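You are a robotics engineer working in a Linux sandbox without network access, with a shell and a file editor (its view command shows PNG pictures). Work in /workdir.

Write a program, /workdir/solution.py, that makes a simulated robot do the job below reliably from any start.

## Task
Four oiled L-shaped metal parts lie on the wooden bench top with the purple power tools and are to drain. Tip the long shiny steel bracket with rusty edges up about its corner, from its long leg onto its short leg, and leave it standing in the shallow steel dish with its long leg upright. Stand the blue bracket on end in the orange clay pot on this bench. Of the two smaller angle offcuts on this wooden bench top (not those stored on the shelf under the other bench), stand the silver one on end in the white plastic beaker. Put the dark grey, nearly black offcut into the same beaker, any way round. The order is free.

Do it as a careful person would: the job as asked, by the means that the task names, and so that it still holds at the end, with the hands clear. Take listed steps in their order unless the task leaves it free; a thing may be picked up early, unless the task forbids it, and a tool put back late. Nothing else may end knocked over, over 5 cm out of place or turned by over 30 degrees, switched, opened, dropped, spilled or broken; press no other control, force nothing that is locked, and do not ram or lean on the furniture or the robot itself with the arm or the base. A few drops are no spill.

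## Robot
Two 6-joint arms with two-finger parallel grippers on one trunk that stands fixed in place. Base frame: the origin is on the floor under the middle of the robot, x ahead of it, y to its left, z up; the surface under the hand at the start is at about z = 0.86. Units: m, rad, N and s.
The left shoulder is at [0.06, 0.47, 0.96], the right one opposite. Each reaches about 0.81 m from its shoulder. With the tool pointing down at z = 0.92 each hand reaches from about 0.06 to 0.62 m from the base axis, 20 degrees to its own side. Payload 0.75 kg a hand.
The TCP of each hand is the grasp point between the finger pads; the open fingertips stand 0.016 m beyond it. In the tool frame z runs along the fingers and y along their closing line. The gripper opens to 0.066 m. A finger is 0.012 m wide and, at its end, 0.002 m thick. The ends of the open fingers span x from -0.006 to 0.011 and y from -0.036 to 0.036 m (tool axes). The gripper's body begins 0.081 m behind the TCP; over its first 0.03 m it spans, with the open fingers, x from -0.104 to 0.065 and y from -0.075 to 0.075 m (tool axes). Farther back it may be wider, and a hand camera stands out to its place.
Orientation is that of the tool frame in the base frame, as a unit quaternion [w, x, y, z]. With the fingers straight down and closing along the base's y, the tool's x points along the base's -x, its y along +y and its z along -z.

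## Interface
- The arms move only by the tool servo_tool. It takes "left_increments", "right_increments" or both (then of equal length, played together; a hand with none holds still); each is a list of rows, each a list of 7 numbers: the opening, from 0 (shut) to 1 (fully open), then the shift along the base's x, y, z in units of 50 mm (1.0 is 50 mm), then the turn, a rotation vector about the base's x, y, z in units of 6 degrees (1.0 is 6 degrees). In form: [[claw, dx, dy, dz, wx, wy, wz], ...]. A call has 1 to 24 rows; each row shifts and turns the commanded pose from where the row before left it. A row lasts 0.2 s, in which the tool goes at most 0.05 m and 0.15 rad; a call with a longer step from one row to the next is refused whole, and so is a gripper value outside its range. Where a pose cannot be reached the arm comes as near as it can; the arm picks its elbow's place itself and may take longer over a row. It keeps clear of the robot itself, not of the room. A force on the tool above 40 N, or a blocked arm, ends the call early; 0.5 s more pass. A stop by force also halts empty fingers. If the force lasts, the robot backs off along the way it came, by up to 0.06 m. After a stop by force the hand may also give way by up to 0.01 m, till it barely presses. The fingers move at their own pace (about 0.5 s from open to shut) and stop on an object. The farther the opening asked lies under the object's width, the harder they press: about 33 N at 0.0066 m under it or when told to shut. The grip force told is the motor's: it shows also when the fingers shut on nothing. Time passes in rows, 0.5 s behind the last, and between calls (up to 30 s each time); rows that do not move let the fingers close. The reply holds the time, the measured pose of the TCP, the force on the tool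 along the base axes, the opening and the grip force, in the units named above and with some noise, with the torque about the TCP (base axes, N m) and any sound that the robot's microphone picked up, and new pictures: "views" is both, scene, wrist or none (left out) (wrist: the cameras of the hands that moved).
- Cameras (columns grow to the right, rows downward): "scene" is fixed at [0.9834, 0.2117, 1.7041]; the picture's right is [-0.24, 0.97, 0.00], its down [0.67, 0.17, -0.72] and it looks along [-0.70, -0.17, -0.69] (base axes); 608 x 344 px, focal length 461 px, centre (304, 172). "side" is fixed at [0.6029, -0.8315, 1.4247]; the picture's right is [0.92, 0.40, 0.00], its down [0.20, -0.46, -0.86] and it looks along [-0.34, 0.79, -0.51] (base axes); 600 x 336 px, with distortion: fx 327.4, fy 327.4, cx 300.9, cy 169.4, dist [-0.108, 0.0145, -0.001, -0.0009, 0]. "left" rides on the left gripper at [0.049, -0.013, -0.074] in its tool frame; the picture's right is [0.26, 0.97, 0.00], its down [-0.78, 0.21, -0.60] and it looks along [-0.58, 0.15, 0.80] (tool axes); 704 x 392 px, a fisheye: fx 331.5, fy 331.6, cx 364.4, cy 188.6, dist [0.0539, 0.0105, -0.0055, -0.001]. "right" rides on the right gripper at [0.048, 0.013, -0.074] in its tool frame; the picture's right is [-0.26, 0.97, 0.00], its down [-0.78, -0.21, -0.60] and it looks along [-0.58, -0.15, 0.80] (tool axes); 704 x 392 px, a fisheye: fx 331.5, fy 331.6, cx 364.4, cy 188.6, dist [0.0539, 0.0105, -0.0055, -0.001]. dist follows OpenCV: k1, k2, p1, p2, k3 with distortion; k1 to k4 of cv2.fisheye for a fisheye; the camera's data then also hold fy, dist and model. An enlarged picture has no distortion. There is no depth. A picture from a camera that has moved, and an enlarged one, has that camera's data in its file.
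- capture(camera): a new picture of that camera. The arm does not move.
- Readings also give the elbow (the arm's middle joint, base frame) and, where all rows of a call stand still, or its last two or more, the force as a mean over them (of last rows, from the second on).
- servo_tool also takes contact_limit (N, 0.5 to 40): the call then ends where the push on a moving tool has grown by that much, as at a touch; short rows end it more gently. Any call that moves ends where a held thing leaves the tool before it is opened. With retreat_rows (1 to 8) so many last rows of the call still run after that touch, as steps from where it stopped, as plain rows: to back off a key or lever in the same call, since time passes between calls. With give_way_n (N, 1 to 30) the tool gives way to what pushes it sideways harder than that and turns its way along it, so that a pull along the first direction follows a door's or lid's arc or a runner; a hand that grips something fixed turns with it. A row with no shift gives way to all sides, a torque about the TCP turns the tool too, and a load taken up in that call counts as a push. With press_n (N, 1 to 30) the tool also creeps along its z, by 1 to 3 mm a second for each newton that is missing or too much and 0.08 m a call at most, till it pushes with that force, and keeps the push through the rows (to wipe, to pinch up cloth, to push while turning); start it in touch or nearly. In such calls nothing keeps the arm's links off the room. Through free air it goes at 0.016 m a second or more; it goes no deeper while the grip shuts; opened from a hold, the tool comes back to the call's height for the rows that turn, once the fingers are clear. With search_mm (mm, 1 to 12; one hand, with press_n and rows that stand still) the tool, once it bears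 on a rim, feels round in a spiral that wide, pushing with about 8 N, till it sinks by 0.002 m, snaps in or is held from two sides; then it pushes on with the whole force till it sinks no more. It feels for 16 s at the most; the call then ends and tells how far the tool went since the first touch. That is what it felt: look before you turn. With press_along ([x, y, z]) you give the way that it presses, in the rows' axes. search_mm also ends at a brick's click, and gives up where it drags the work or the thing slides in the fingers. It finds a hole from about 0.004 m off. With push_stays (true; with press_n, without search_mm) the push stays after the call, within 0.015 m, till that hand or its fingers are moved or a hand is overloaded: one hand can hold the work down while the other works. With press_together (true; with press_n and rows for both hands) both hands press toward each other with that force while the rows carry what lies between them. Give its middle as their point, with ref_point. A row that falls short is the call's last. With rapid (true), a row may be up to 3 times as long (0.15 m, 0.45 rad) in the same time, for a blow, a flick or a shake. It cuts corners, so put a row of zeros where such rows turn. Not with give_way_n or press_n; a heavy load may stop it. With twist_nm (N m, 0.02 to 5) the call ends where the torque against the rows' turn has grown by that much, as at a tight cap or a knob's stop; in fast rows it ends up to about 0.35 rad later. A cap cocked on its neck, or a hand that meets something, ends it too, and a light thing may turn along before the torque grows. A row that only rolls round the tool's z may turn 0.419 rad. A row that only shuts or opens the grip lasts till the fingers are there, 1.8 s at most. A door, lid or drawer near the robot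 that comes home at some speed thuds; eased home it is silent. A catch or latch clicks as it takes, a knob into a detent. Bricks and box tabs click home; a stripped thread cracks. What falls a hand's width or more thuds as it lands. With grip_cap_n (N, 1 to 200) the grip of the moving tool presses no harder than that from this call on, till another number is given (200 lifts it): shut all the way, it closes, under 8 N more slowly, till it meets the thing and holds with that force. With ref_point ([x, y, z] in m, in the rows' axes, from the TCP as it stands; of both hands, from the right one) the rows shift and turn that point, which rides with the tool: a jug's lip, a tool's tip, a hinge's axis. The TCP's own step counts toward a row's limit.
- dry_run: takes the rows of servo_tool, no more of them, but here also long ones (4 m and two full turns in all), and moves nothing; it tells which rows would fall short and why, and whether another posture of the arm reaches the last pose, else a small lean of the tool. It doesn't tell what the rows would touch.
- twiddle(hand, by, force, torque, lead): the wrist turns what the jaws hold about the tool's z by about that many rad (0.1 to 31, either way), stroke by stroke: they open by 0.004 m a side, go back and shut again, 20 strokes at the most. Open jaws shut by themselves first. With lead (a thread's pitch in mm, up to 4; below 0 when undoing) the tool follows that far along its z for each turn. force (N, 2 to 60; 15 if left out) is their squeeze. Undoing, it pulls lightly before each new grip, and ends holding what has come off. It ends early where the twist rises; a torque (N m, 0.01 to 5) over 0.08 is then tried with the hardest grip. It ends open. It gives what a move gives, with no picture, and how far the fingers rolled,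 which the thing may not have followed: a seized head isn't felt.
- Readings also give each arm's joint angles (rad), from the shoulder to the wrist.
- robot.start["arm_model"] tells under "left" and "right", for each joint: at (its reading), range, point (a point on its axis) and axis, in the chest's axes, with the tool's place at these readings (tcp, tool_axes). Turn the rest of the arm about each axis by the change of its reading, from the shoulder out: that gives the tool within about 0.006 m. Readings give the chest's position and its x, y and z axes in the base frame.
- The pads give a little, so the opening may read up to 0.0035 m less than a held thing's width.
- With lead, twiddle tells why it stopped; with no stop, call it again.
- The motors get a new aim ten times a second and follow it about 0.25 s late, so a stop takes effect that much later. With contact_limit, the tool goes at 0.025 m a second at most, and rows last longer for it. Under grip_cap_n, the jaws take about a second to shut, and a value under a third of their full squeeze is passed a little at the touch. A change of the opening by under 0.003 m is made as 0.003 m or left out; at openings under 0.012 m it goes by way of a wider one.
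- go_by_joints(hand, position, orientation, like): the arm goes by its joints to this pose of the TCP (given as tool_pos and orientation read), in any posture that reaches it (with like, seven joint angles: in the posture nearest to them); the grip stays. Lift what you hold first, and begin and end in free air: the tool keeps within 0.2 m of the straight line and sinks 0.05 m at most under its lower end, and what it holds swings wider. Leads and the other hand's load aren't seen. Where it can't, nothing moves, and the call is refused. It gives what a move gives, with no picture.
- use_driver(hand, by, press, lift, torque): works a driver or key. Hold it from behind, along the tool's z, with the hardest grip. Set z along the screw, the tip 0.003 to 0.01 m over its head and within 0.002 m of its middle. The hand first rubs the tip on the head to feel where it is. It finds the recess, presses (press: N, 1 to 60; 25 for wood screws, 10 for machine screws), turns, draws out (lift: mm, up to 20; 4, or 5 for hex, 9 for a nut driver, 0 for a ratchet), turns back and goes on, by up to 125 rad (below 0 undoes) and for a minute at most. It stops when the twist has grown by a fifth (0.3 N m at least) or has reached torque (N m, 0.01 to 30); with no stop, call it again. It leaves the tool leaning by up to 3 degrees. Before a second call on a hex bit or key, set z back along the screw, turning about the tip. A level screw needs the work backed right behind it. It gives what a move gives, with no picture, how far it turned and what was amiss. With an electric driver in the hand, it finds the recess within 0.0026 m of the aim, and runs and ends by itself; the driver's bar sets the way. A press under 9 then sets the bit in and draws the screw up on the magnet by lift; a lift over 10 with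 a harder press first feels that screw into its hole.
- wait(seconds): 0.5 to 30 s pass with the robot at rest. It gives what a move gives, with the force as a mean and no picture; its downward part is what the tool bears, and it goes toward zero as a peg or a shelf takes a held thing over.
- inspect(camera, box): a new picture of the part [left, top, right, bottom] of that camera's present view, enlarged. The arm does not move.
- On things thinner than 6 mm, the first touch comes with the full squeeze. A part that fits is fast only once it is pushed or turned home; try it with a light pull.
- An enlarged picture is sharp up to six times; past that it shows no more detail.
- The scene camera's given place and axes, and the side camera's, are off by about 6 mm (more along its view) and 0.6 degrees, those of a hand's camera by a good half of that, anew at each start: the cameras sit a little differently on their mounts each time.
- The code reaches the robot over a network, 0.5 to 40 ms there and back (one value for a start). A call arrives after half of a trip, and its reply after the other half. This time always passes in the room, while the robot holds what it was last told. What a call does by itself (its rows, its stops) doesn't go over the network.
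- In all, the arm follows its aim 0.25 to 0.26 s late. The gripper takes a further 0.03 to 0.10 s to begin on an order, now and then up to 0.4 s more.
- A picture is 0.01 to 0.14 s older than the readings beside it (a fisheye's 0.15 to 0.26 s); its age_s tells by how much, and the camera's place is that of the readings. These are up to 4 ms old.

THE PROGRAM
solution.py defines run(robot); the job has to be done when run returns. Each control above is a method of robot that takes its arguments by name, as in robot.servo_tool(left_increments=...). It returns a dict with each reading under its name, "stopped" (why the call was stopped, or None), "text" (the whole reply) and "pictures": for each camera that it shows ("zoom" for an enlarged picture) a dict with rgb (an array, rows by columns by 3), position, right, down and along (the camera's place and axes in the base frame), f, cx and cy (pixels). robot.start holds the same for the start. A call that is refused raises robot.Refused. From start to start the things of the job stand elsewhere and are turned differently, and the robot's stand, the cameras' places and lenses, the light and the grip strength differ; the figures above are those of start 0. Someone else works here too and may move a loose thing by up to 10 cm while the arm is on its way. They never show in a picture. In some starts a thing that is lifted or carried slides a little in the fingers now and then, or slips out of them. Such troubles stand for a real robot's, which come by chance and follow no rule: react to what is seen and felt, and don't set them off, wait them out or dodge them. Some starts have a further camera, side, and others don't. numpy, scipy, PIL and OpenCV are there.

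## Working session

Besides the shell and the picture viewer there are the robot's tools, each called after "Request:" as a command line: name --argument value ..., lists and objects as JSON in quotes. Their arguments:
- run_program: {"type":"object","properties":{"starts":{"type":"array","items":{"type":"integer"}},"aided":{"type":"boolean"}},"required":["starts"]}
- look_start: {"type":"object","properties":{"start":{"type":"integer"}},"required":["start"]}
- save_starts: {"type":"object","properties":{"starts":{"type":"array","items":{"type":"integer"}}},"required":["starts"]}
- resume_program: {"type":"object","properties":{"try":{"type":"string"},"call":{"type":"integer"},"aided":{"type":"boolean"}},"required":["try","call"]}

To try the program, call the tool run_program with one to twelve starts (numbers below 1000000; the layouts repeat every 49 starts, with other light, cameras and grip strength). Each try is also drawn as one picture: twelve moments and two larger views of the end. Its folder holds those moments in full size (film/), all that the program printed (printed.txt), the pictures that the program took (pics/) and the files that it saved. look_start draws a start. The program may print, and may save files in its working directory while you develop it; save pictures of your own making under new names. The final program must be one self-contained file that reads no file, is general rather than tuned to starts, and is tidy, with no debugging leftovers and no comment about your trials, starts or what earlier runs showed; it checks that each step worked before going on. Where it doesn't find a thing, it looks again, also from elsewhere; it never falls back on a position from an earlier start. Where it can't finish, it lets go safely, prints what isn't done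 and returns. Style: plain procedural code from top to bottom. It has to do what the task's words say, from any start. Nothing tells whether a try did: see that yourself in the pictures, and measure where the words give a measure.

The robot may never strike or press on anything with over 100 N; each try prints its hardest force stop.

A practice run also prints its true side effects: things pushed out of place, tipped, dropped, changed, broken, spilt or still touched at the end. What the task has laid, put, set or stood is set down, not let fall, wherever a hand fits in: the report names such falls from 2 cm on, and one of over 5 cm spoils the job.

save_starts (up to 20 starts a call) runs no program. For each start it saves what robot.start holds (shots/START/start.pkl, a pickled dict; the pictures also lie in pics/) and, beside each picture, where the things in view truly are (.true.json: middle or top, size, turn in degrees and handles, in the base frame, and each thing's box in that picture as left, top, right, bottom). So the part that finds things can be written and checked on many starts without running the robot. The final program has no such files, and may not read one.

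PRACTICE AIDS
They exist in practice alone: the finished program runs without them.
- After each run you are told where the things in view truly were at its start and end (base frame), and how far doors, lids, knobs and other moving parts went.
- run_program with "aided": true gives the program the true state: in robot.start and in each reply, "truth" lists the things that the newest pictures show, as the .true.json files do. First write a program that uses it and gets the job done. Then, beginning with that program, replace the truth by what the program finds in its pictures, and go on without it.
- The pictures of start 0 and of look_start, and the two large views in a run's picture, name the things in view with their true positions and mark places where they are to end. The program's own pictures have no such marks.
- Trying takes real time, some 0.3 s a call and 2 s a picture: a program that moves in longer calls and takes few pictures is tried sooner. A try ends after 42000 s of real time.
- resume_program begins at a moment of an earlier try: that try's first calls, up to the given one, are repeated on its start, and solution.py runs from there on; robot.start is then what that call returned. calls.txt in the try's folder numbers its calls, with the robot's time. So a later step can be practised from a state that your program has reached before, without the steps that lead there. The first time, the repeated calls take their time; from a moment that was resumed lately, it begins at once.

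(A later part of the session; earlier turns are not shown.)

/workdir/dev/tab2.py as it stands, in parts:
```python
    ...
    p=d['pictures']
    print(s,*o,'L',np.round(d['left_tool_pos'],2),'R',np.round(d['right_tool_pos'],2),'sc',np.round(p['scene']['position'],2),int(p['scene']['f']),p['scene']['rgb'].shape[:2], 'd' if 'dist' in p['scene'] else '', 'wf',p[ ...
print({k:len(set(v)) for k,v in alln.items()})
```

View /workdir/dev/m1.png

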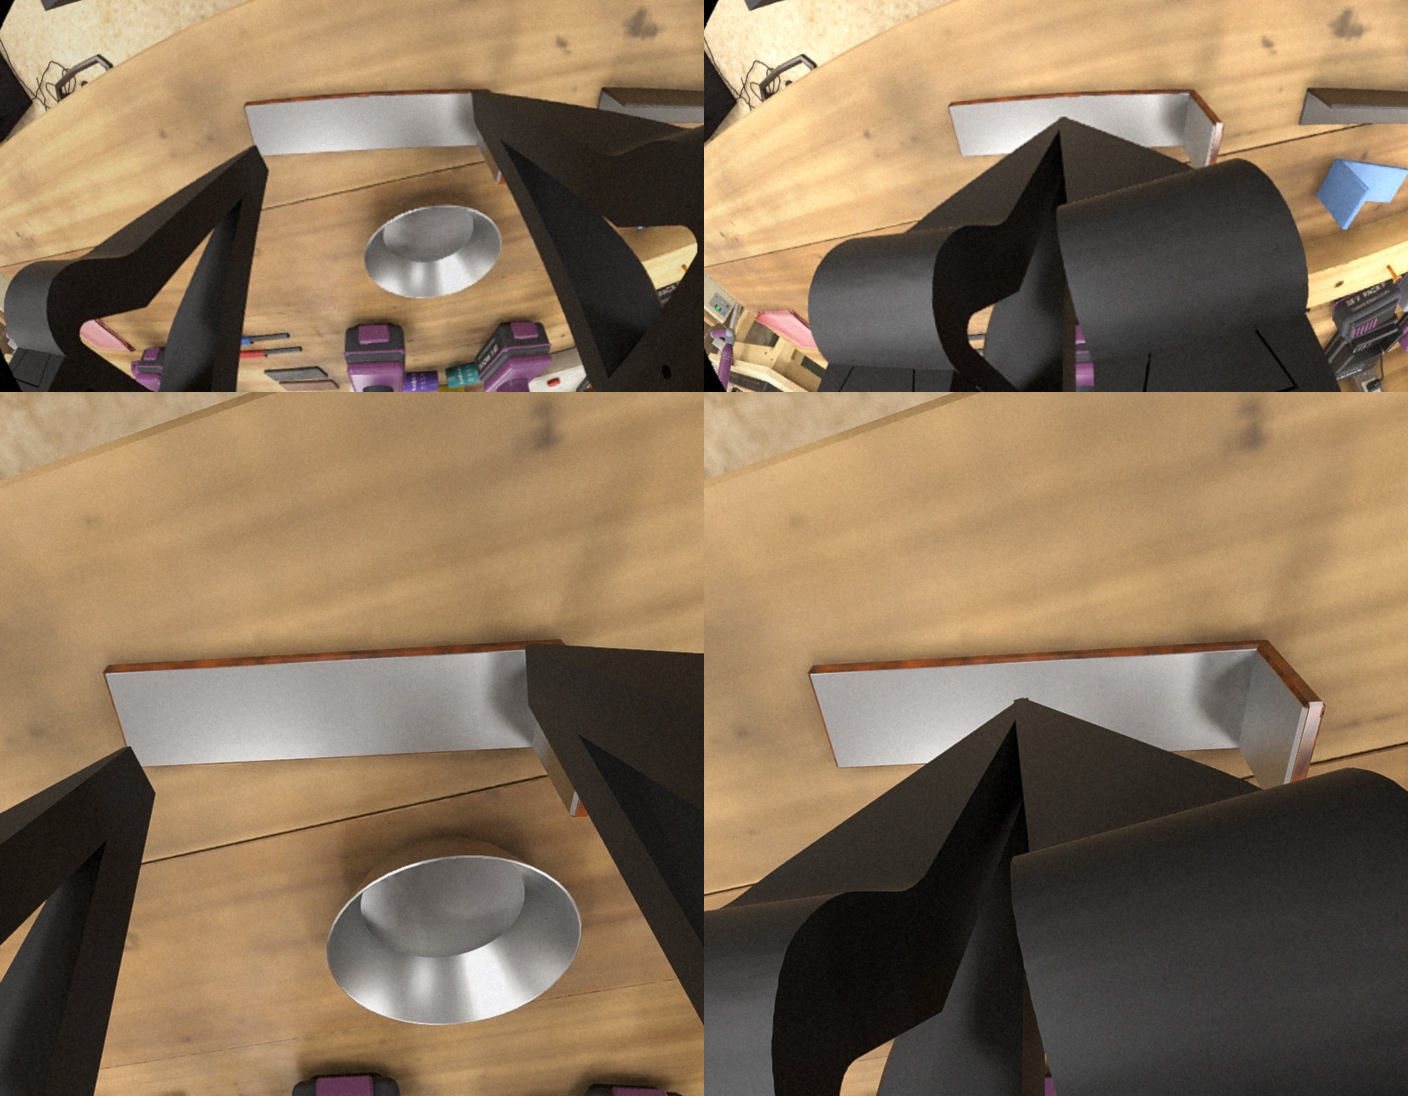

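View /workdir/runs/005_start0/film.png

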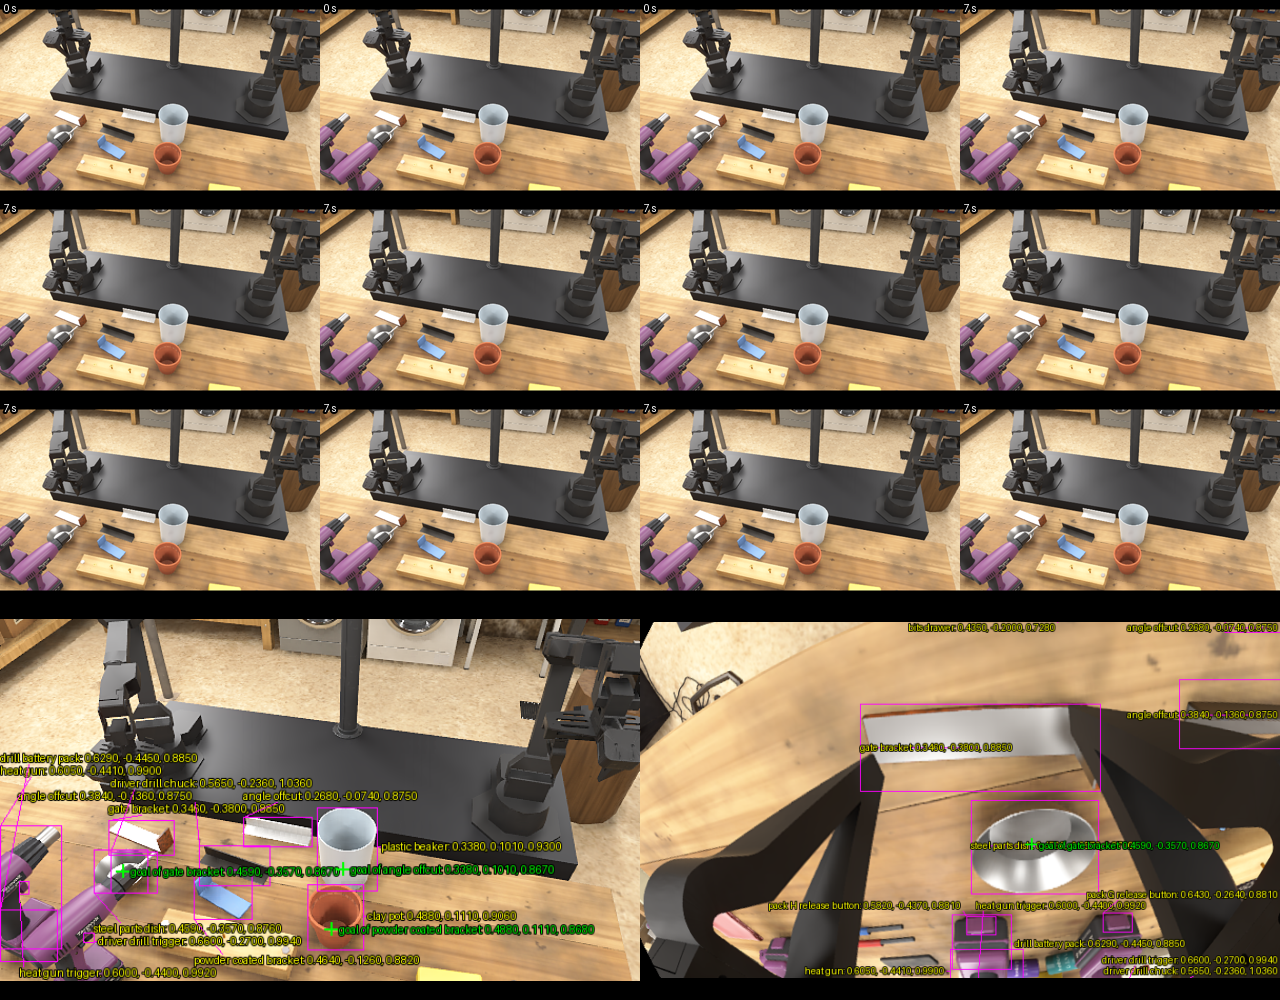

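```bash
cd /workdir; cat > dev/kin.py <<'E'
import numpy as np
from scipy.spatial.transform import Rotation as Rot
L1,L2,L3,OFF=0.30585,0.3,0.1998,0.19595
SH={'left':np.array([0.06,0.47,0.96]),'right':np.array([0.06,-0.47,0.96])}
SG={'left':np.array([-1,1,1,-1,1,-1.]),'right':np.ones(6)}
LO=np.array([-3.05,-1.815,0.035,-3.05,-1.83,-3.05]);HI=np.array([3.05,1.22,3.10,3.05,2.199,3.05])
def rot(v): return Rot.from_rotvec(v).as_matrix()
def rvec(R): return Rot.from_matrix(R).as_rotvec()
def rax(i,a):
    a=np.asarray(a,float);R=np.zeros(a.shape+(3,3));j,k=(i+1)%3,(i+2)%3
    R[...,i,i]=1;R[...,j,j]=R[...,k,k]=np.cos(a);R[...,k,j]=np.sin(a);R[...,j,k]=-np.sin(a);return R
def pose(R,p):
    R=np.asarray(R);p=np.asarray(p,float);sh=np.broadcast_shapes(R.shape[:-2],p.shape[:-1])
    T=np.zeros(sh+(4,4));T[...,:3,:3]=R;T[...,:3,3]=p;T[...,3,3]=1;return T
inv=np.linalg.inv
def fk(hand,q,full=False):
    q=np.asarray(q)*SG[hand]
    R0=rax(2,q[...,0]);E=SH[hand]+L1*(R0@rax(1,q[...,1]+OFF))[...,2]
    R2=R0@rax(1,q[...,1]+q[...,2]);W=E+L2*R2[...,2]
    R=R2@rax(2,q[...,3])@rax(1,q[...,4])@rax(2,q[...,5])
    T=pose(R,W+L3*R[...,2])
    return (T,E,W) if full else T
def ik(hand,T,flip=False):
    R=T[...,:3,:3];W=T[...,:3,3]-L3*R[...,2]-SH[hand]
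    d=np.linalg.norm(W,axis=-1);q0=np.arctan2(W[...,1],W[...,0])
    with np.errstate(invalid='ignore'):
        b=np.arccos((d*d-L1*L1-L2*L2)/(2*L1*L2))
    a=np.arctan2(np.hypot(W[...,0],W[...,1]),W[...,2])-np.arctan2(L2*np.sin(b),L1+L2*np.cos(b))
    M=np.swapaxes(rax(2,q0)@rax(1,a+b),-1,-2)@R;s=-1 if flip else 1
    q=np.stack([q0,a-OFF,b+OFF,np.arctan2(s*M[...,1,2],s*M[...,0,2]),s*np.arccos(np.clip(M[...,2,2],-1,1)),np.arctan2(s*M[...,2,1],-s*M[...,2,0])],-1)
    return q*SG[hand]
def rq(r,h): return np.delete(np.array(r[h+'_joint angles']),2)
def rT(r,h):
    w,x,y,z=r[h+'_orientation'];return pose(Rot.from_quat([x,y,z,w]).as_matrix(),r[h+'_tool_pos'])
def tool(p,az,lean,roll=0):
    # wrist leans toward azimuth az (deg) by lean (deg); roll 0: tool +x on the leaning (lower) side
    R=rax(2,np.radians(az+180))@rax(1,np.pi-np.radians(lean))@rax(2,np.radians(roll))
    return pose(R,p)
class Arm:
    def __init__(s,robot,h):
        s.robot=robot;s.h=h;s.r=robot.start;s.cmd=rT(s.r,h);s.open=1.0
    def rows(s,Ts,hold=0,**kw):
        rows=[];c=s.cmd
        for T in Ts:
            rows.append([s.open,*((T[:3,3]-c[:3,3])/0.05),*(rvec(T[:3,:3]@c[:3,:3].T)/np.radians(6))]);c=T
        rows+=[[s.open,0,0,0,0,0,0]]*hold
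        s.cmd=c
        for i in range(0,len(rows),24):
            k=dict(kw)
            if i+24<len(rows): k.pop('views',None)
            s.r=s.robot.servo_tool(**{s.h+'_increments':[[float(v) for v in r] for r in rows[i:i+24]]},**k)
            if s.r['stopped']:
                print('STOP',s.r['stopped']);s.cmd=rT(s.r,s.h);break
        return s.r
    def line(s,T,v=0.03,w=0.12,**kw):
        A=s.cmd;dr=rvec(T[:3,:3]@A[:3,:3].T);dp=T[:3,3]-A[:3,3]
        n=int(np.ceil(max(np.linalg.norm(dp)/v,np.linalg.norm(dr)/w,1e-3)))
        return s.rows([pose(rot(dr*k/n)@A[:3,:3],A[:3,3]+dp*k/n) for k in range(1,n+1)],**kw)
    def joints(s,T,**kw):
        a=ik(s.h,s.cmd);b=ik(s.h,T);n=1
        while True:
            Ts=fk(s.h,np.linspace(a,b,n+1))
            if np.linalg.norm(np.diff(Ts[:,:3,3],axis=0),axis=1).max()<0.04 and np.linalg.norm(rvec(Ts[1:,:3,:3]@np.swapaxes(Ts[:-1,:3,:3],1,2)),axis=1).max()<0.13 and np.abs(b-a).max()/n<0.2: break
            n+=1
        return s.rows(Ts[1:],**kw)
    def grip(s,o,n=4,**kw):
        s.open=o;return s.rows([],hold=n,**kw)
    def err(s):
        T=rT(s.r,s.h);return np.round((T[:3,3]-s.cmd[:3,3])*1e3,1),np.round(np.degrees(rvec(T[:3,:3]@s.cmd[:3,:3].T)),1)
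if __name__=='__main__':
    import pickle
    for st in [0,2,4]:
        d=pickle.load(open(f'/workdir/shots/{st}/start.pkl','rb'))
        for h in SH:
            T=fk(h,rq(d,h));print(np.round(T-rT(d,h),4)[:3].ravel(),np.round(ik(h,rT(d,h))-rq(d,h),3),np.abs(fk(h,ik(h,T,True))-T).max())
    print(tool([0,0,0],180,0),tool([0,0,0],180,30))
E
python3 dev/kin.py
cat > solution.py <<'E'
import sys; sys.path.insert(0,'/workdir/dev')
from kin import *
import pickle
def run(robot):
    rng=np.random.default_rng(int(robot.start['pictures']['scene']['position'][1]*1e4)%1000)
    tr=robot.start['truth']
    A={h:Arm(robot,h) for h in SH}
    log=[('start',robot.start)]
    for h,sg in (('left',1),('right',-1)):
        A[h].joints(tool([0.25,sg*0.5,1.2],180,0))
    c=np.mean([t['centre'] for t in tr if t['name']=='angle offcut'],0)
    p=robot.start['pictures']['scene']
    for t in tr:
        if t['name'] in ['gate bracket','steel parts dish','powder coated bracket','clay pot','angle offcut','plastic beaker','heat gun','driver drill chuck']:
            d=np.array(t['centre'])-p['position'];u=p['cx']+p['f']*(d@p['right'])/(d@p['along']);v=p['cy']+p['f']*(d@p['down'])/(d@p['along'])
            w=0.11*p['f']/(d@p['along'])
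            try: log.append(('scene',robot.inspect(camera='scene',box=[int(max(0,u-1.5*w)),int(max(0,v-w)),int(min(608,u+1.5*w)),int(min(344,v+w))])))
            except robot.Refused as e: print(e)
    for h,sg in (('left',1),('right',-1)):
        a=A[h];n=0
        while n<14:
            P=np.array([rng.uniform(0.25,0.5),sg*rng.uniform(-0.05,0.35),rng.uniform(1.12,1.2)])
            T=tool(P,rng.uniform(0,360),rng.uniform(0,55),rng.uniform(-180,180))
            q=ik(h,T)
            if not np.all((q>LO+0.1)&(q<HI-0.1)) or q[4]<0.3 or q[2]<0.5: continue
            look=T[:3,:3]@np.array([-0.35,0,0.93]);to=c+[0.05,0,0]-P;to/=np.linalg.norm(to)
            if look@to<0.9: continue
            Ts=fk(h,np.linspace(ik(h,a.cmd),q,20))
            if Ts[:,2,3].min()<1.11: 
                if rng.random()<0.98: continue
                a.joints(tool([0.3,sg*0.3,1.2],180,10));continue
            r=a.joints(T,hold=2,views='wrist');n+=1
            log.append((h,r,a.cmd.copy()))
            print(h,np.round(q,2),*a.err(),np.round(rq(r,h)-q,3))
        a.joints(tool([0.25,sg*0.5,1.2],180,0))
    pickle.dump(log,open('log.pkl','wb'))
    print('\n'*3000)
E
```

```text
[ 0.     -0.0008 -0.0004 -0.0004 -0.0008 -0.     -0.0002  0.0002  0.0004
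 -0.0002  0.      0.    ] [ 0.001  0.001 -0.001 -0.    -0.001  0.   ] 1.986258379993444e-16
[ 0.     -0.002   0.0001 -0.0003 -0.002   0.      0.0016  0.0005 -0.0001
  0.0016 -0.     -0.0001] [-0.001  0.001 -0.001 -0.001  0.001  0.   ] 2.220446049250313e-16
[-0.     -0.002  -0.0002  0.0001 -0.002   0.     -0.0007  0.0001  0.0002
 -0.0007 -0.     -0.0001] [ 0.001  0.001 -0.002 -0.001  0.002 -0.002] 4.139856589046448e-16
[-0.     -0.001   0.0012  0.0002 -0.001   0.      0.0005 -0.     -0.0012
  0.0005 -0.     -0.0001] [ 0.     0.001 -0.001  0.001  0.002  0.002] 2.1337098754514727e-16
[ 0.     -0.001  -0.0008  0.0002 -0.001   0.      0.0001  0.0001  0.0008
  0.0001  0.      0.0003] [ 0.001 -0.001  0.003 -0.001 -0.002 -0.   ] 2.6216008530699497e-16
[ 0.     -0.0024 -0.0034 -0.0002 -0.0024  0.      0.0001  0.      0.0034
  0.0001  0.     -0.0004] [ 0.    -0.001 -0.001 -0.    -0.002  0.002] 1.71954464556201e-16
[[-1.00000000e+00  2.44929360e-16  1.22464680e-16  0.00000000e+00]
 [ 2.44929360e-16  1.00000000e+00 -2.99951957e-32  0.00000000e+00]
 [-1.22464680e-16  0.00000000e+00 -1.00000000e+00  0.00000000e+00]
 [ 0.00000000e+00  0.00000000e+00  0.00000000e+00  1.00000000e+00]] [[-8.66025404e-01  2.44929360e-16  5.00000000e-01  0.00000000e+00]
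 [ 2.12115048e-16  1.00000000e+00 -1.22464680e-16  0.00000000e+00]
 [-5.00000000e-01  0.00000000e+00 -8.66025404e-01  0.00000000e+00]
 [ 0.00000000e+00  0.00000000e+00  0.00000000e+00  1.00000000e+00]]
```

Request:
run_program --starts '[0,3,6,7]' --aided true

```text
start 0: the program ran to its end; ended at 142 s after 51 calls; force stops 0; side effects: none; picture: runs/006_start0/film.png
truly, at the start (base frame, m): gate bracket middle [0.346, -0.38, 0.885], turned 78.0 degrees; steel parts dish middle [0.459, -0.357, 0.876], turned -86.0 degrees; powder coated bracket middle [0.464, -0.126, 0.882], turned -109.0 degrees; clay pot middle [0.488, 0.111, 0.906], turned 108.0 degrees; angle offcut middle [0.268, -0.074, 0.875], turned -91.0 degrees; plastic beaker middle [0.338, 0.101, 0.93], turned 102.0 degrees; angle offcut middle [0.384, -0.136, 0.875], turned -99.0 degrees; driver drill chuck middle [0.565, -0.236, 1.036], turned to 0.0 degrees (shut 0.0, open 360.0); heat gun trigger middle [0.6, -0.44, 0.992], slid to -0.0 (shut 0.0, open 0.007); heat gun middle [0.605, -0.441, 0.99], turned -10.0 degrees; spare trimmer guard middle [0.558, 0.52, 0.873], turned -90.0 degrees; driver drill trigger middle [0.66, -0.27, 0.994], slid to -0.0 (shut 0.0, open 0.007); driver drill direction slider middle [0.679, -0.274, 1.01], slid to 0.0 (shut 0.0, open 0.006); driver drill middle [0.662, -0.271, 0.987], turned -20.0 degrees; right batten screw middle [0.565, -0.15, 0.884], slid to 0.02 (shut 0.0, open 0.02); sponge middle [0.565, 0.33, 0.878]
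truly, at the end (base frame, m): gate bracket middle [0.346, -0.38, 0.885], turned 78.0 degrees; steel parts dish middle [0.459, -0.357, 0.876], turned -86.0 degrees; powder coated bracket middle [0.464, -0.126, 0.882], turned -109.0 degrees; clay pot middle [0.488, 0.111, 0.906], turned 108.0 degrees; angle offcut middle [0.268, -0.074, 0.875], turned -91.0 degrees; plastic beaker middle [0.338, 0.101, 0.93], turned 102.0 degrees; angle offcut middle [0.384, -0.136, 0.875], turned -99.0 degrees; heat gun trigger middle [0.6, -0.44, 0.992], slid to -0.0 (shut 0.0, open 0.007); heat gun middle [0.605, -0.441, 0.99], turned -10.0 degrees; driver drill chuck middle [0.565, -0.236, 1.036], turned to 0.0 degrees (shut 0.0, open 360.0); spare trimmer guard middle [0.558, 0.52, 0.873], turned -90.0 degrees
truly, parts that move: driver drill chuck turns from 0 (shut) to 360 (open) degrees: 0 at the start, 0 to 0 on the way, 0 at the end; heat gun trigger slides from 0 (shut) to 7 (open) mm: -0 at the start, -0 to -0 on the way, -0 at the end; driver drill trigger slides from 0 (shut) to 7 (open) mm: -0 at the start, -0 to -0 on the way, -0 at the end; driver drill direction slider slides from 0 (shut) to 6 (open) mm: 0 at the start, 0 to 0 on the way, 0 at the end; right batten screw slides from 0 (shut) to 20 (open) mm: 20 at the start, 20 to 20 on the way, 20 at the end; middle batten screw slides from 0 (shut) to 20 (open) mm: 0 at the start, 0 to 0 on the way, 0 at the end; pack H release button slides from 0 (shut) to 3 (open) mm: -0 at the start, -0 to -0 on the way, -0 at the end; pack B release button slides from 0 (shut) to 3 (open) mm: -0 at the start, -0 to -0 on the way, -0 at the end

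start 3: the program ran to its end; ended at 123 s after 45 calls; force stops 0; side effects: none; picture: runs/006_start3/film.png
truly, at the start (base frame, m): gate bracket middle [0.511, -0.237, 0.885], turned -170.0 degrees; steel parts dish middle [0.501, -0.355, 0.876], turned 97.0 degrees; powder coated bracket middle [0.555, 0.05, 0.882], turned -90.0 degrees; clay pot middle [0.588, 0.214, 0.906], turned -90.0 degrees; angle offcut middle [0.397, -0.069, 0.875], turned -111.0 degrees; plastic beaker middle [0.413, 0.316, 0.93], turned -166.0 degrees; angle offcut middle [0.501, 0.004, 0.875], turned -92.0 degrees; driver drill chuck middle [0.665, -0.136, 1.036], turned to 0.0 degrees (shut 0.0, open 360.0)
truly, at the end (base frame, m): gate bracket middle [0.511, -0.237, 0.885], turned -170.0 degrees; steel parts dish middle [0.501, -0.355, 0.876], turned 97.0 degrees; powder coated bracket middle [0.555, 0.05, 0.882], turned -90.0 degrees; clay pot middle [0.588, 0.214, 0.906], turned -90.0 degrees; angle offcut middle [0.397, -0.069, 0.875], turned -111.0 degrees; plastic beaker middle [0.413, 0.316, 0.93], turned -166.0 degrees; angle offcut middle [0.501, 0.004, 0.875], turned -92.0 degrees
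truly, parts that move: driver drill chuck turns from 0 (shut) to 360 (open) degrees: 0 at the start, 0 to 0 on the way, 0 at the end; left batten screw slides from 0 (shut) to 20 (open) mm: 0 at the start, 0 to 0 on the way, 0 at the end; middle batten screw slides from 0 (shut) to 20 (open) mm: 0 at the start, 0 to 0 on the way, 0 at the end; right batten screw slides from 0 (shut) to 20 (open) mm: 20 at the start, 20 to 20 on the way, 20 at the end; pack F release button slides from 0 (shut) to 3 (open) mm: -0 at the start, -0 to -0 on the way, -0 at the end; driver drill trigger slides from 0 (shut) to 7 (open) mm: -0 at the start, -0 to -0 on the way, -0 at the end; driver drill direction slider slides from 0 (shut) to 6 (open) mm: 0 at the start, 0 to 0 on the way, 0 at the end; pack C release button slides from 0 (shut) to 3 (open) mm: -0 at the start, -0 to -0 on the way, -0 at the end

start 6: the program ran to its end; ended at 119 s after 44 calls; force stops 0; side effects: none; picture: runs/006_start6/film.png
truly, at the start (base frame, m): gate bracket middle [0.254, -0.143, 0.885], turned -131.0 degrees; steel parts dish middle [0.343, -0.358, 0.876], turned 66.0 degrees; powder coated bracket middle [0.402, 0.085, 0.882], turned 68.0 degrees; clay pot middle [0.432, 0.282, 0.906], turned 96.0 degrees; angle offcut middle [0.279, 0.072, 0.875], turned -98.0 degrees; plastic beaker middle [0.259, 0.25, 0.93], turned 157.0 degrees; angle offcut middle [0.335, 0.05, 0.875], turned -90.0 degrees; left batten screw middle [0.515, 0.14, 0.904], slid to 0.0 (shut 0.0, open 0.02); heat gun middle [0.555, -0.291, 0.99], turned -10.0 degrees; middle batten screw middle [0.515, 0.07, 0.904], slid to 0.0 (shut 0.0, open 0.02); glue gun trigger middle [0.58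, -0.65, 0.992], slid to -0.0 (shut 0.0, open 0.007); driver drill chuck middle [0.515, -0.085, 1.036], turned to 0.0 degrees (shut 0.0, open 360.0); glue gun switch middle [0.62, -0.652, 1.077], turned to -25.0 degrees (shut -25.0, open 25.0); spliced cable piece middle [0.55, -0.48, 0.864], turned -87.0 degrees; glue gun middle [0.61, -0.647, 0.987], turned 5.0 degrees; spliced cable piece middle [0.59, -0.48, 0.864], turned -87.0 degrees
truly, at the end (base frame, m): gate bracket middle [0.254, -0.143, 0.885], turned -131.0 degrees; steel parts dish middle [0.343, -0.358, 0.876], turned 66.0 degrees; powder coated bracket middle [0.402, 0.085, 0.882], turned 68.0 degrees; clay pot middle [0.432, 0.282, 0.906], turned 96.0 degrees; angle offcut middle [0.279, 0.072, 0.875], turned -98.0 degrees; plastic beaker middle [0.259, 0.25, 0.93], turned 157.0 degrees; angle offcut middle [0.335, 0.05, 0.875], turned -90.0 degrees; glue gun trigger middle [0.58, -0.65, 0.992], slid to -0.0 (shut 0.0, open 0.007); glue gun switch middle [0.62, -0.652, 1.077], turned to -25.0 degrees (shut -25.0, open 25.0); heat gun trigger middle [0.55, -0.29, 0.992], slid to -0.0 (shut 0.0, open 0.007); sponge middle [0.515, 0.48, 0.878]; heat gun middle [0.555, -0.291, 0.99], turned -10.0 degrees; glue gun middle [0.61, -0.647, 0.987], turned 5.0 degrees; spliced cable piece middle [0.55, -0.48, 0.864], turned -87.0 degrees
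truly, parts that move: left batten screw slides from 0 (shut) to 20 (open) mm: 0 at the start, 0 to 0 on the way, 0 at the end; middle batten screw slides from 0 (shut) to 20 (open) mm: 0 at the start, 0 to 0 on the way, 0 at the end; glue gun trigger slides from 0 (shut) to 7 (open) mm: -0 at the start, -0 to -0 on the way, -0 at the end; driver drill chuck turns from 0 (shut) to 360 (open) degrees: 0 at the start, 0 to 0 on the way, 0 at the end; glue gun switch turns from -25 (shut) to 25 (open) degrees: -25 at the start, -25 to -25 on the way, -25 at the end; pack J release button slides from 0 (shut) to 3 (open) mm: -0 at the start, -0 to -0 on the way, -0 at the end; heat gun trigger slides from 0 (shut) to 7 (open) mm: -0 at the start, -0 to -0 on the way, -0 at the end; driver drill trigger slides from 0 (shut) to 7 (open) mm: -0 at the start, -0 to -0 on the way, -0 at the end

start 7: the program ran to its end; ended at 106 s after 43 calls; force stops 0; side effects: none; picture: runs/006_start7/film.png
truly, at the start (base frame, m): gate bracket middle [0.475, -0.133, 0.885], turned 31.0 degrees; steel parts dish middle [0.514, -0.312, 0.876], turned 91.0 degrees; powder coated bracket middle [0.582, 0.125, 0.882], turned -64.0 degrees; clay pot middle [0.59, 0.293, 0.906], turned 164.0 degrees; angle offcut middle [0.395, 0.095, 0.875], turned -88.0 degrees; plastic beaker middle [0.413, 0.346, 0.93], turned -161.0 degrees; angle offcut middle [0.499, 0.082, 0.875], turned -84.0 degrees
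truly, at the end (base frame, m): gate bracket middle [0.475, -0.133, 0.885], turned 31.0 degrees; steel parts dish middle [0.514, -0.312, 0.876], turned 91.0 degrees; powder coated bracket middle [0.582, 0.125, 0.882], turned -64.0 degrees; clay pot middle [0.59, 0.293, 0.906], turned 164.0 degrees; angle offcut middle [0.395, 0.095, 0.875], turned -88.0 degrees; plastic beaker middle [0.413, 0.346, 0.93], turned -161.0 degrees; angle offcut middle [0.499, 0.082, 0.875], turned -84.0 degrees
truly, parts that move: left batten screw slides from 0 (shut) to 20 (open) mm: 0 at the start, 0 to 0 on the way, 0 at the end; middle batten screw slides from 0 (shut) to 20 (open) mm: 0 at the start, 0 to 0 on the way, 0 at the end; driver drill chuck turns from 0 (shut) to 360 (open) degrees: 0 at the start, 0 to 0 on the way, 0 at the end; right batten screw slides from 0 (shut) to 20 (open) mm: 20 at the start, 20 to 20 on the way, 20 at the end; pack F release button slides from 0 (shut) to 3 (open) mm: -0 at the start, -0 to -0 on the way, -0 at the end; heat gun trigger slides from 0 (shut) to 7 (open) mm: -0 at the start, -0 to -0 on the way, -0 at the end; pack H release button slides from 0 (shut) to 3 (open) mm: -0 at the start, -0 to -0 on the way, -0 at the end; glue gun trigger slides from 0 (shut) to 7 (open) mm: -0 at the start, -0 to -0 on the way, -0 at the end
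```

```bash
cd /workdir; grep -v '^$' runs/006_start3/printed.txt | head -12; cat > dev/tile.py <<'E'
import cv2,numpy as np
def tile(ims,path,cols=3,scale=1.0,rgb=True):
    ims=[np.ascontiguousarray(i[:,:,::-1] if rgb else i) if i.ndim==3 else np.dstack([i]*3) for i in ims]
    if scale!=1: ims=[cv2.resize(i,None,fx=scale,fy=scale,interpolation=cv2.INTER_AREA if scale<1 else cv2.INTER_CUBIC) for i in ims]
    h=max(i.shape[0] for i in ims);w=max(i.shape[1] for i in ims)
    ims=[cv2.copyMakeBorder(i,0,h-i.shape[0],0,w-i.shape[1],0) for i in ims]
    while len(ims)%cols: ims.append(ims[0]*0)
    cv2.imwrite(path,np.vstack([np.hstack(ims[i:i+cols]) for i in range(0,len(ims),cols)]))
E
python3 - <<'E'
import sys;sys.path.insert(0,'dev')
from tile import *;import pickle
L=pickle.load(open('runs/006_start3/log.pkl','rb'))
ims=[l[1]['pictures'][l[0]]['rgb'] for l in L if l[0] in('left','right')]
tile(ims[:6]+ims[14:20],'dev/m1.png',3,0.8)
E
```

```text
left [ 0.82  0.23  1.04  0.04  1.79 -0.36] [-2.   8.3  2.9] [-0.2  1.6  0.3] [-0.02  -0.013  0.007  0.024  0.022 -0.007]
left [ 0.54 -0.3   1.49  0.13  1.55 -0.81] [ 1.9 -0.4  0.7] [ 0.4  2.4 -0.5] [-0.018  0.034 -0.042  0.024  0.051 -0.011]
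left [ 0.79  0.11  1.41 -0.22  0.7  -1.88] [-2.2  5.2  0. ] [1.4 2.  0.5] [-0.005  0.001 -0.024  0.019  0.063 -0.014]
left [ 0.73  0.12  1.25  0.06  1.12 -2.33] [-3.3  2.1  0.6] [ 1.7  1.5 -0.1] [ 0.004  0.014 -0.035 -0.006  0.06   0.002]
left [ 1.26  0.16  1.22 -0.42  1.71  0.99] [-0.7  0.8  1.1] [-0.4  0.1 -0.8] [-0.001 -0.01   0.012  0.004 -0.011 -0.011]
left [ 0.25 -0.6   1.79  0.41  1.48 -0.62] [-0.4  2.2  4.5] [-0.5  1.3 -0.8] [-0.035  0.018 -0.028  0.031  0.047 -0.022]
left [ 0.98 -0.16  1.67 -0.16  0.87  0.92] [-3.6  7.6  1. ] [ 0.1  0.3 -0.2] [-0.007 -0.024  0.019  0.015  0.008 -0.021]
left [ 0.16 -0.05  1.46  0.57  1.68 -0.07] [-2.3  4.3  3.5] [-0.6  0.6  0.3] [-0.017 -0.005 -0.001  0.013  0.019  0.   ]
left [0.72 0.36 0.91 0.37 1.46 0.23] [-1.5  5.9  0.8] [-0.2  0.7 -0.2] [-0.012 -0.016  0.023  0.015  0.005 -0.011]
left [ 0.37 -0.04  1.61  0.74  0.99  2.42] [ 2.6  0.4 -9.5] [ 2.   1.6 -0.1] [ 0.002  0.024 -0.019 -0.038  0.024  0.027]
left [ 0.12  0.36  0.91  0.53  1.89 -2.06] [-2.8  1.4  2.7] [ 0.3  1.9 -0.2] [-0.     0.019 -0.04   0.005  0.049  0.022]
left [ 0.99 -0.06  1.37  0.21  1.27  0.59] [ 3.  -0.9 -6.6] [ 0.6  0.9 -0.2] [-0.012  0.016 -0.001  0.015  0.007 -0.011]
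```

View /workdir/dev/m1.png

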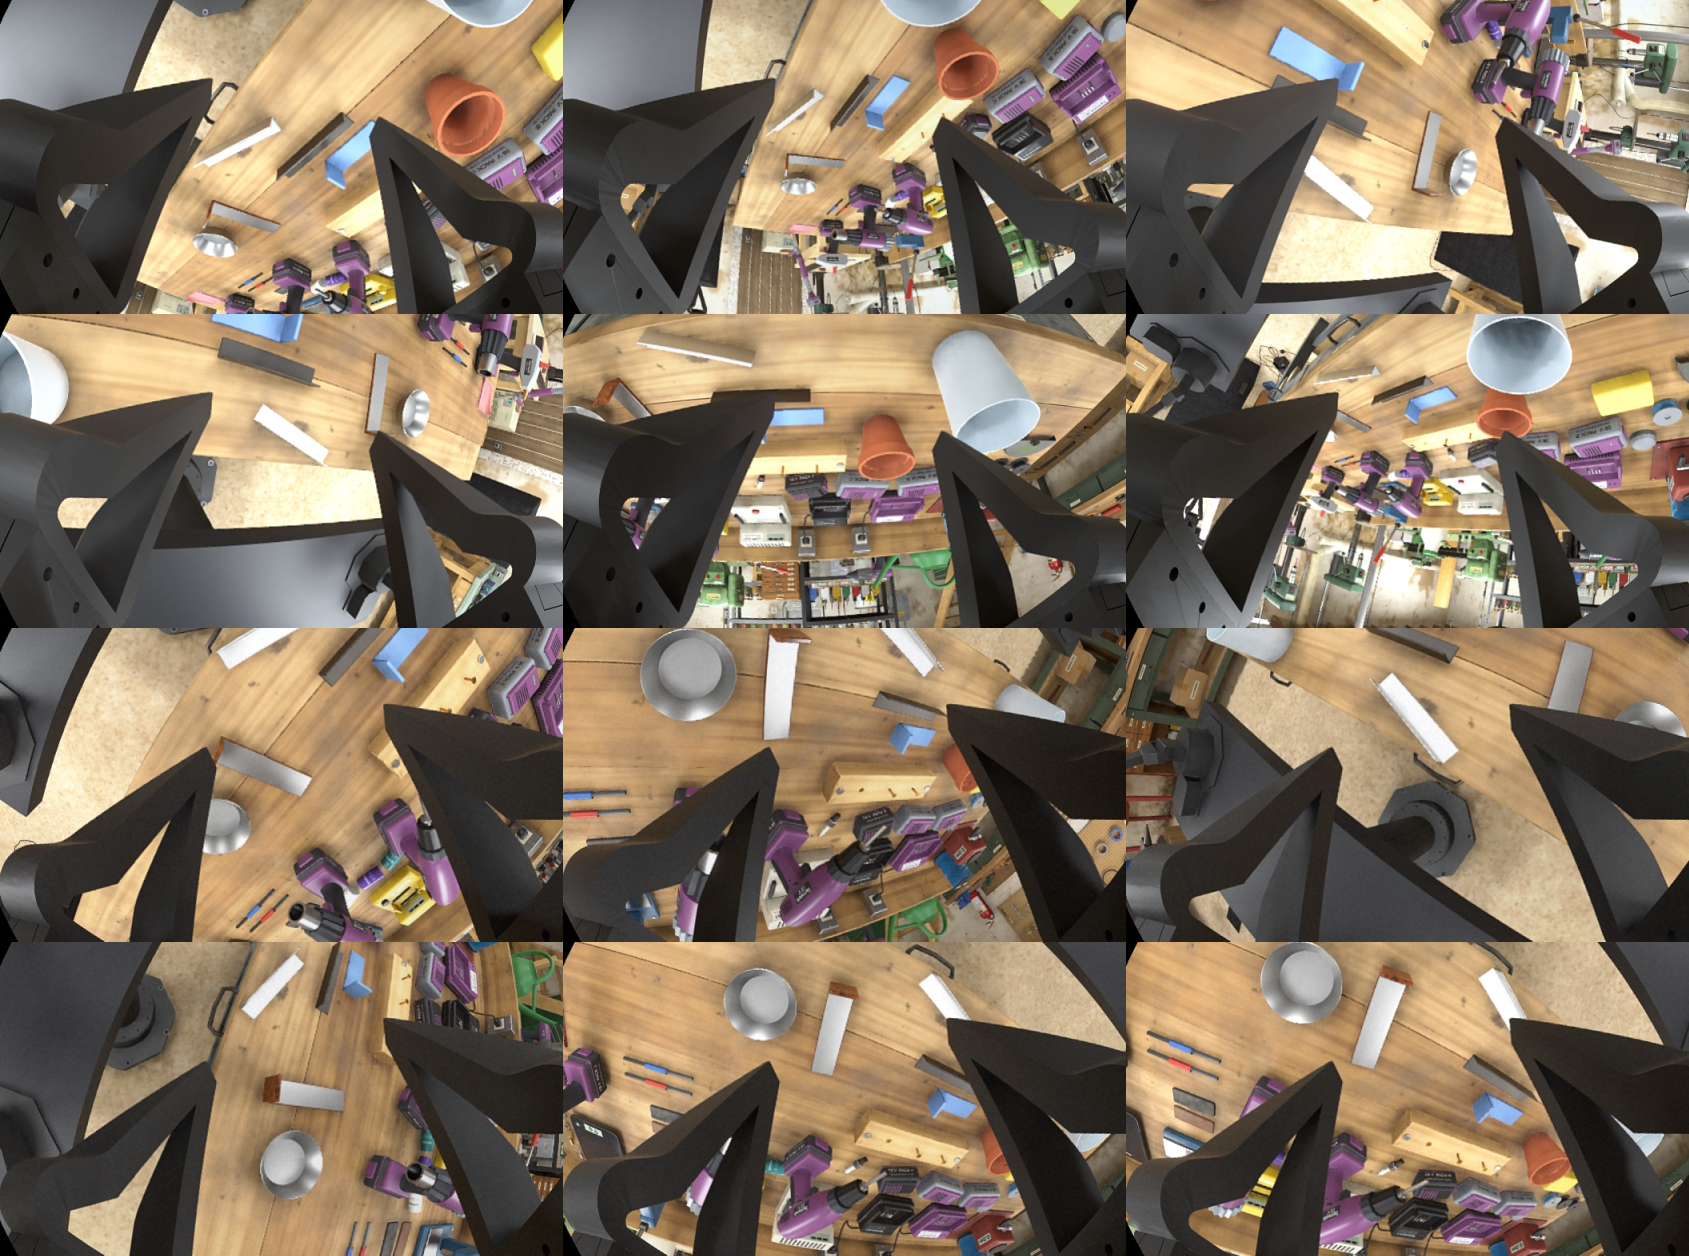

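```bash
cd /workdir; cat > dev/col.py <<'E'
import sys;sys.path.insert(0,'dev')
import pickle,glob,numpy as np,cv2,os,json
from tile import *
def lc(rgb):
    a=np.log(cv2.GaussianBlur(rgb.astype(np.float32),(0,0),0.8)+8)
    return a[...,0]-a[...,1],a[...,1]-a[...,2],a.mean(-1)
res={c:[] for c in ['scene','left','right','side']}
for s in sorted(map(int,os.listdir('shots'))):
    d=pickle.load(open(f'shots/{s}/start.pkl','rb'))
    for c,p in d['pictures'].items():
        u,v,l=lc(p['rgb'])
        m=(u>0.12)&(u<0.5)&(v>0.25)&(v<0.8)&(l>4.3)
        f=(l<4.3)&(l>3.3)&(abs(u)<0.15)&(abs(v)<0.2)
        res[c].append([np.median(u[m]),np.median(v[m]),np.exp(np.median(l[m])),np.median(u[f]),np.median(v[f]),np.exp(np.median(l[f]))])
for c in res:
    a=np.array(res[c]);print(c);print(np.round(np.percentile(a,[0,10,50,90,100],axis=0),3))
ims=[]
for st,i in [(3,10),(3,25),(0,12),(0,26),(6,14),(7,28)]:
    L=pickle.load(open(f'runs/006_start{st}/log.pkl','rb'));h,r=L[i][:2];rgb=r['pictures'][h]['rgb']
    u,v,l=lc(rgb)
    ims+=[rgb,cv2.applyColorMap(np.clip((u+0.2)*255,0,255).astype(np.uint8),cv2.COLORMAP_TURBO)[...,::-1],cv2.applyColorMap(np.clip((v+0.2)*255,0,255).astype(np.uint8),cv2.COLORMAP_TURBO)[...,::-1]]
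tile(ims[:12],'dev/m1.png',3,0.8)
E
python3 dev/col.py
```

```text
scene
[[ 1.65000e-01  3.00000e-01  1.23092e+02 -2.50000e-02 -3.00000e-02
   4.49770e+01]
 [ 1.99000e-01  3.28000e-01  1.36897e+02  1.50000e-02  8.00000e-03
   5.24170e+01]
 [ 2.20000e-01  3.41000e-01  1.48163e+02  4.70000e-02  3.60000e-02
   5.65790e+01]
 [ 2.38000e-01  3.55000e-01  1.63565e+02  6.70000e-02  5.40000e-02
   6.09060e+01]
 [ 2.79000e-01  3.65000e-01  1.74316e+02  1.05000e-01  9.40000e-02
   6.20920e+01]]
left
[[ 1.51000e-01  2.93000e-01  1.32227e+02 -4.00000e-03 -1.60000e-02
   4.50540e+01]
 [ 1.85000e-01  3.09000e-01  1.42147e+02  4.40000e-02  4.70000e-02
   4.94320e+01]
 [ 2.03000e-01  3.30000e-01  1.56352e+02  6.80000e-02  7.70000e-02
   5.46680e+01]
 [ 2.32000e-01  3.48000e-01  1.71906e+02  9.10000e-02  9.60000e-02
   6.21980e+01]
 [ 2.52000e-01  3.58000e-01  1.82949e+02  1.15000e-01  1.11000e-01
   6.40400e+01]]
right
[[1.49000e-01 2.92000e-01 1.35551e+02 1.20000e-02 4.90000e-02 4.00750e+01]
 [1.75000e-01 3.07000e-01 1.51956e+02 4.90000e-02 6.70000e-02 4.56980e+01]
 [1.99000e-01 3.23000e-01 1.69846e+02 8.00000e-02 8.90000e-02 5.08040e+01]
 [2.20000e-01 3.36000e-01 1.83382e+02 9.80000e-02 1.02000e-01 5.56340e+01]
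 [2.49000e-01 3.56000e-01 1.89878e+02 1.13000e-01 1.16000e-01 6.02030e+01]]
side
[[ 1.59000e-01  3.03000e-01  1.21853e+02 -3.80000e-02 -2.00000e-02
   4.76160e+01]
 [ 1.72000e-01  3.20000e-01  1.28849e+02  5.00000e-03  1.10000e-02
   5.09490e+01]
 [ 2.07000e-01  3.39000e-01  1.39224e+02  4.10000e-02  4.10000e-02
   5.55310e+01]
 [ 2.33000e-01  3.58000e-01  1.56754e+02  6.70000e-02  6.30000e-02
   6.04250e+01]
 [ 2.43000e-01  3.76000e-01  1.68648e+02  9.40000e-02  7.70000e-02
   6.39840e+01]]
```

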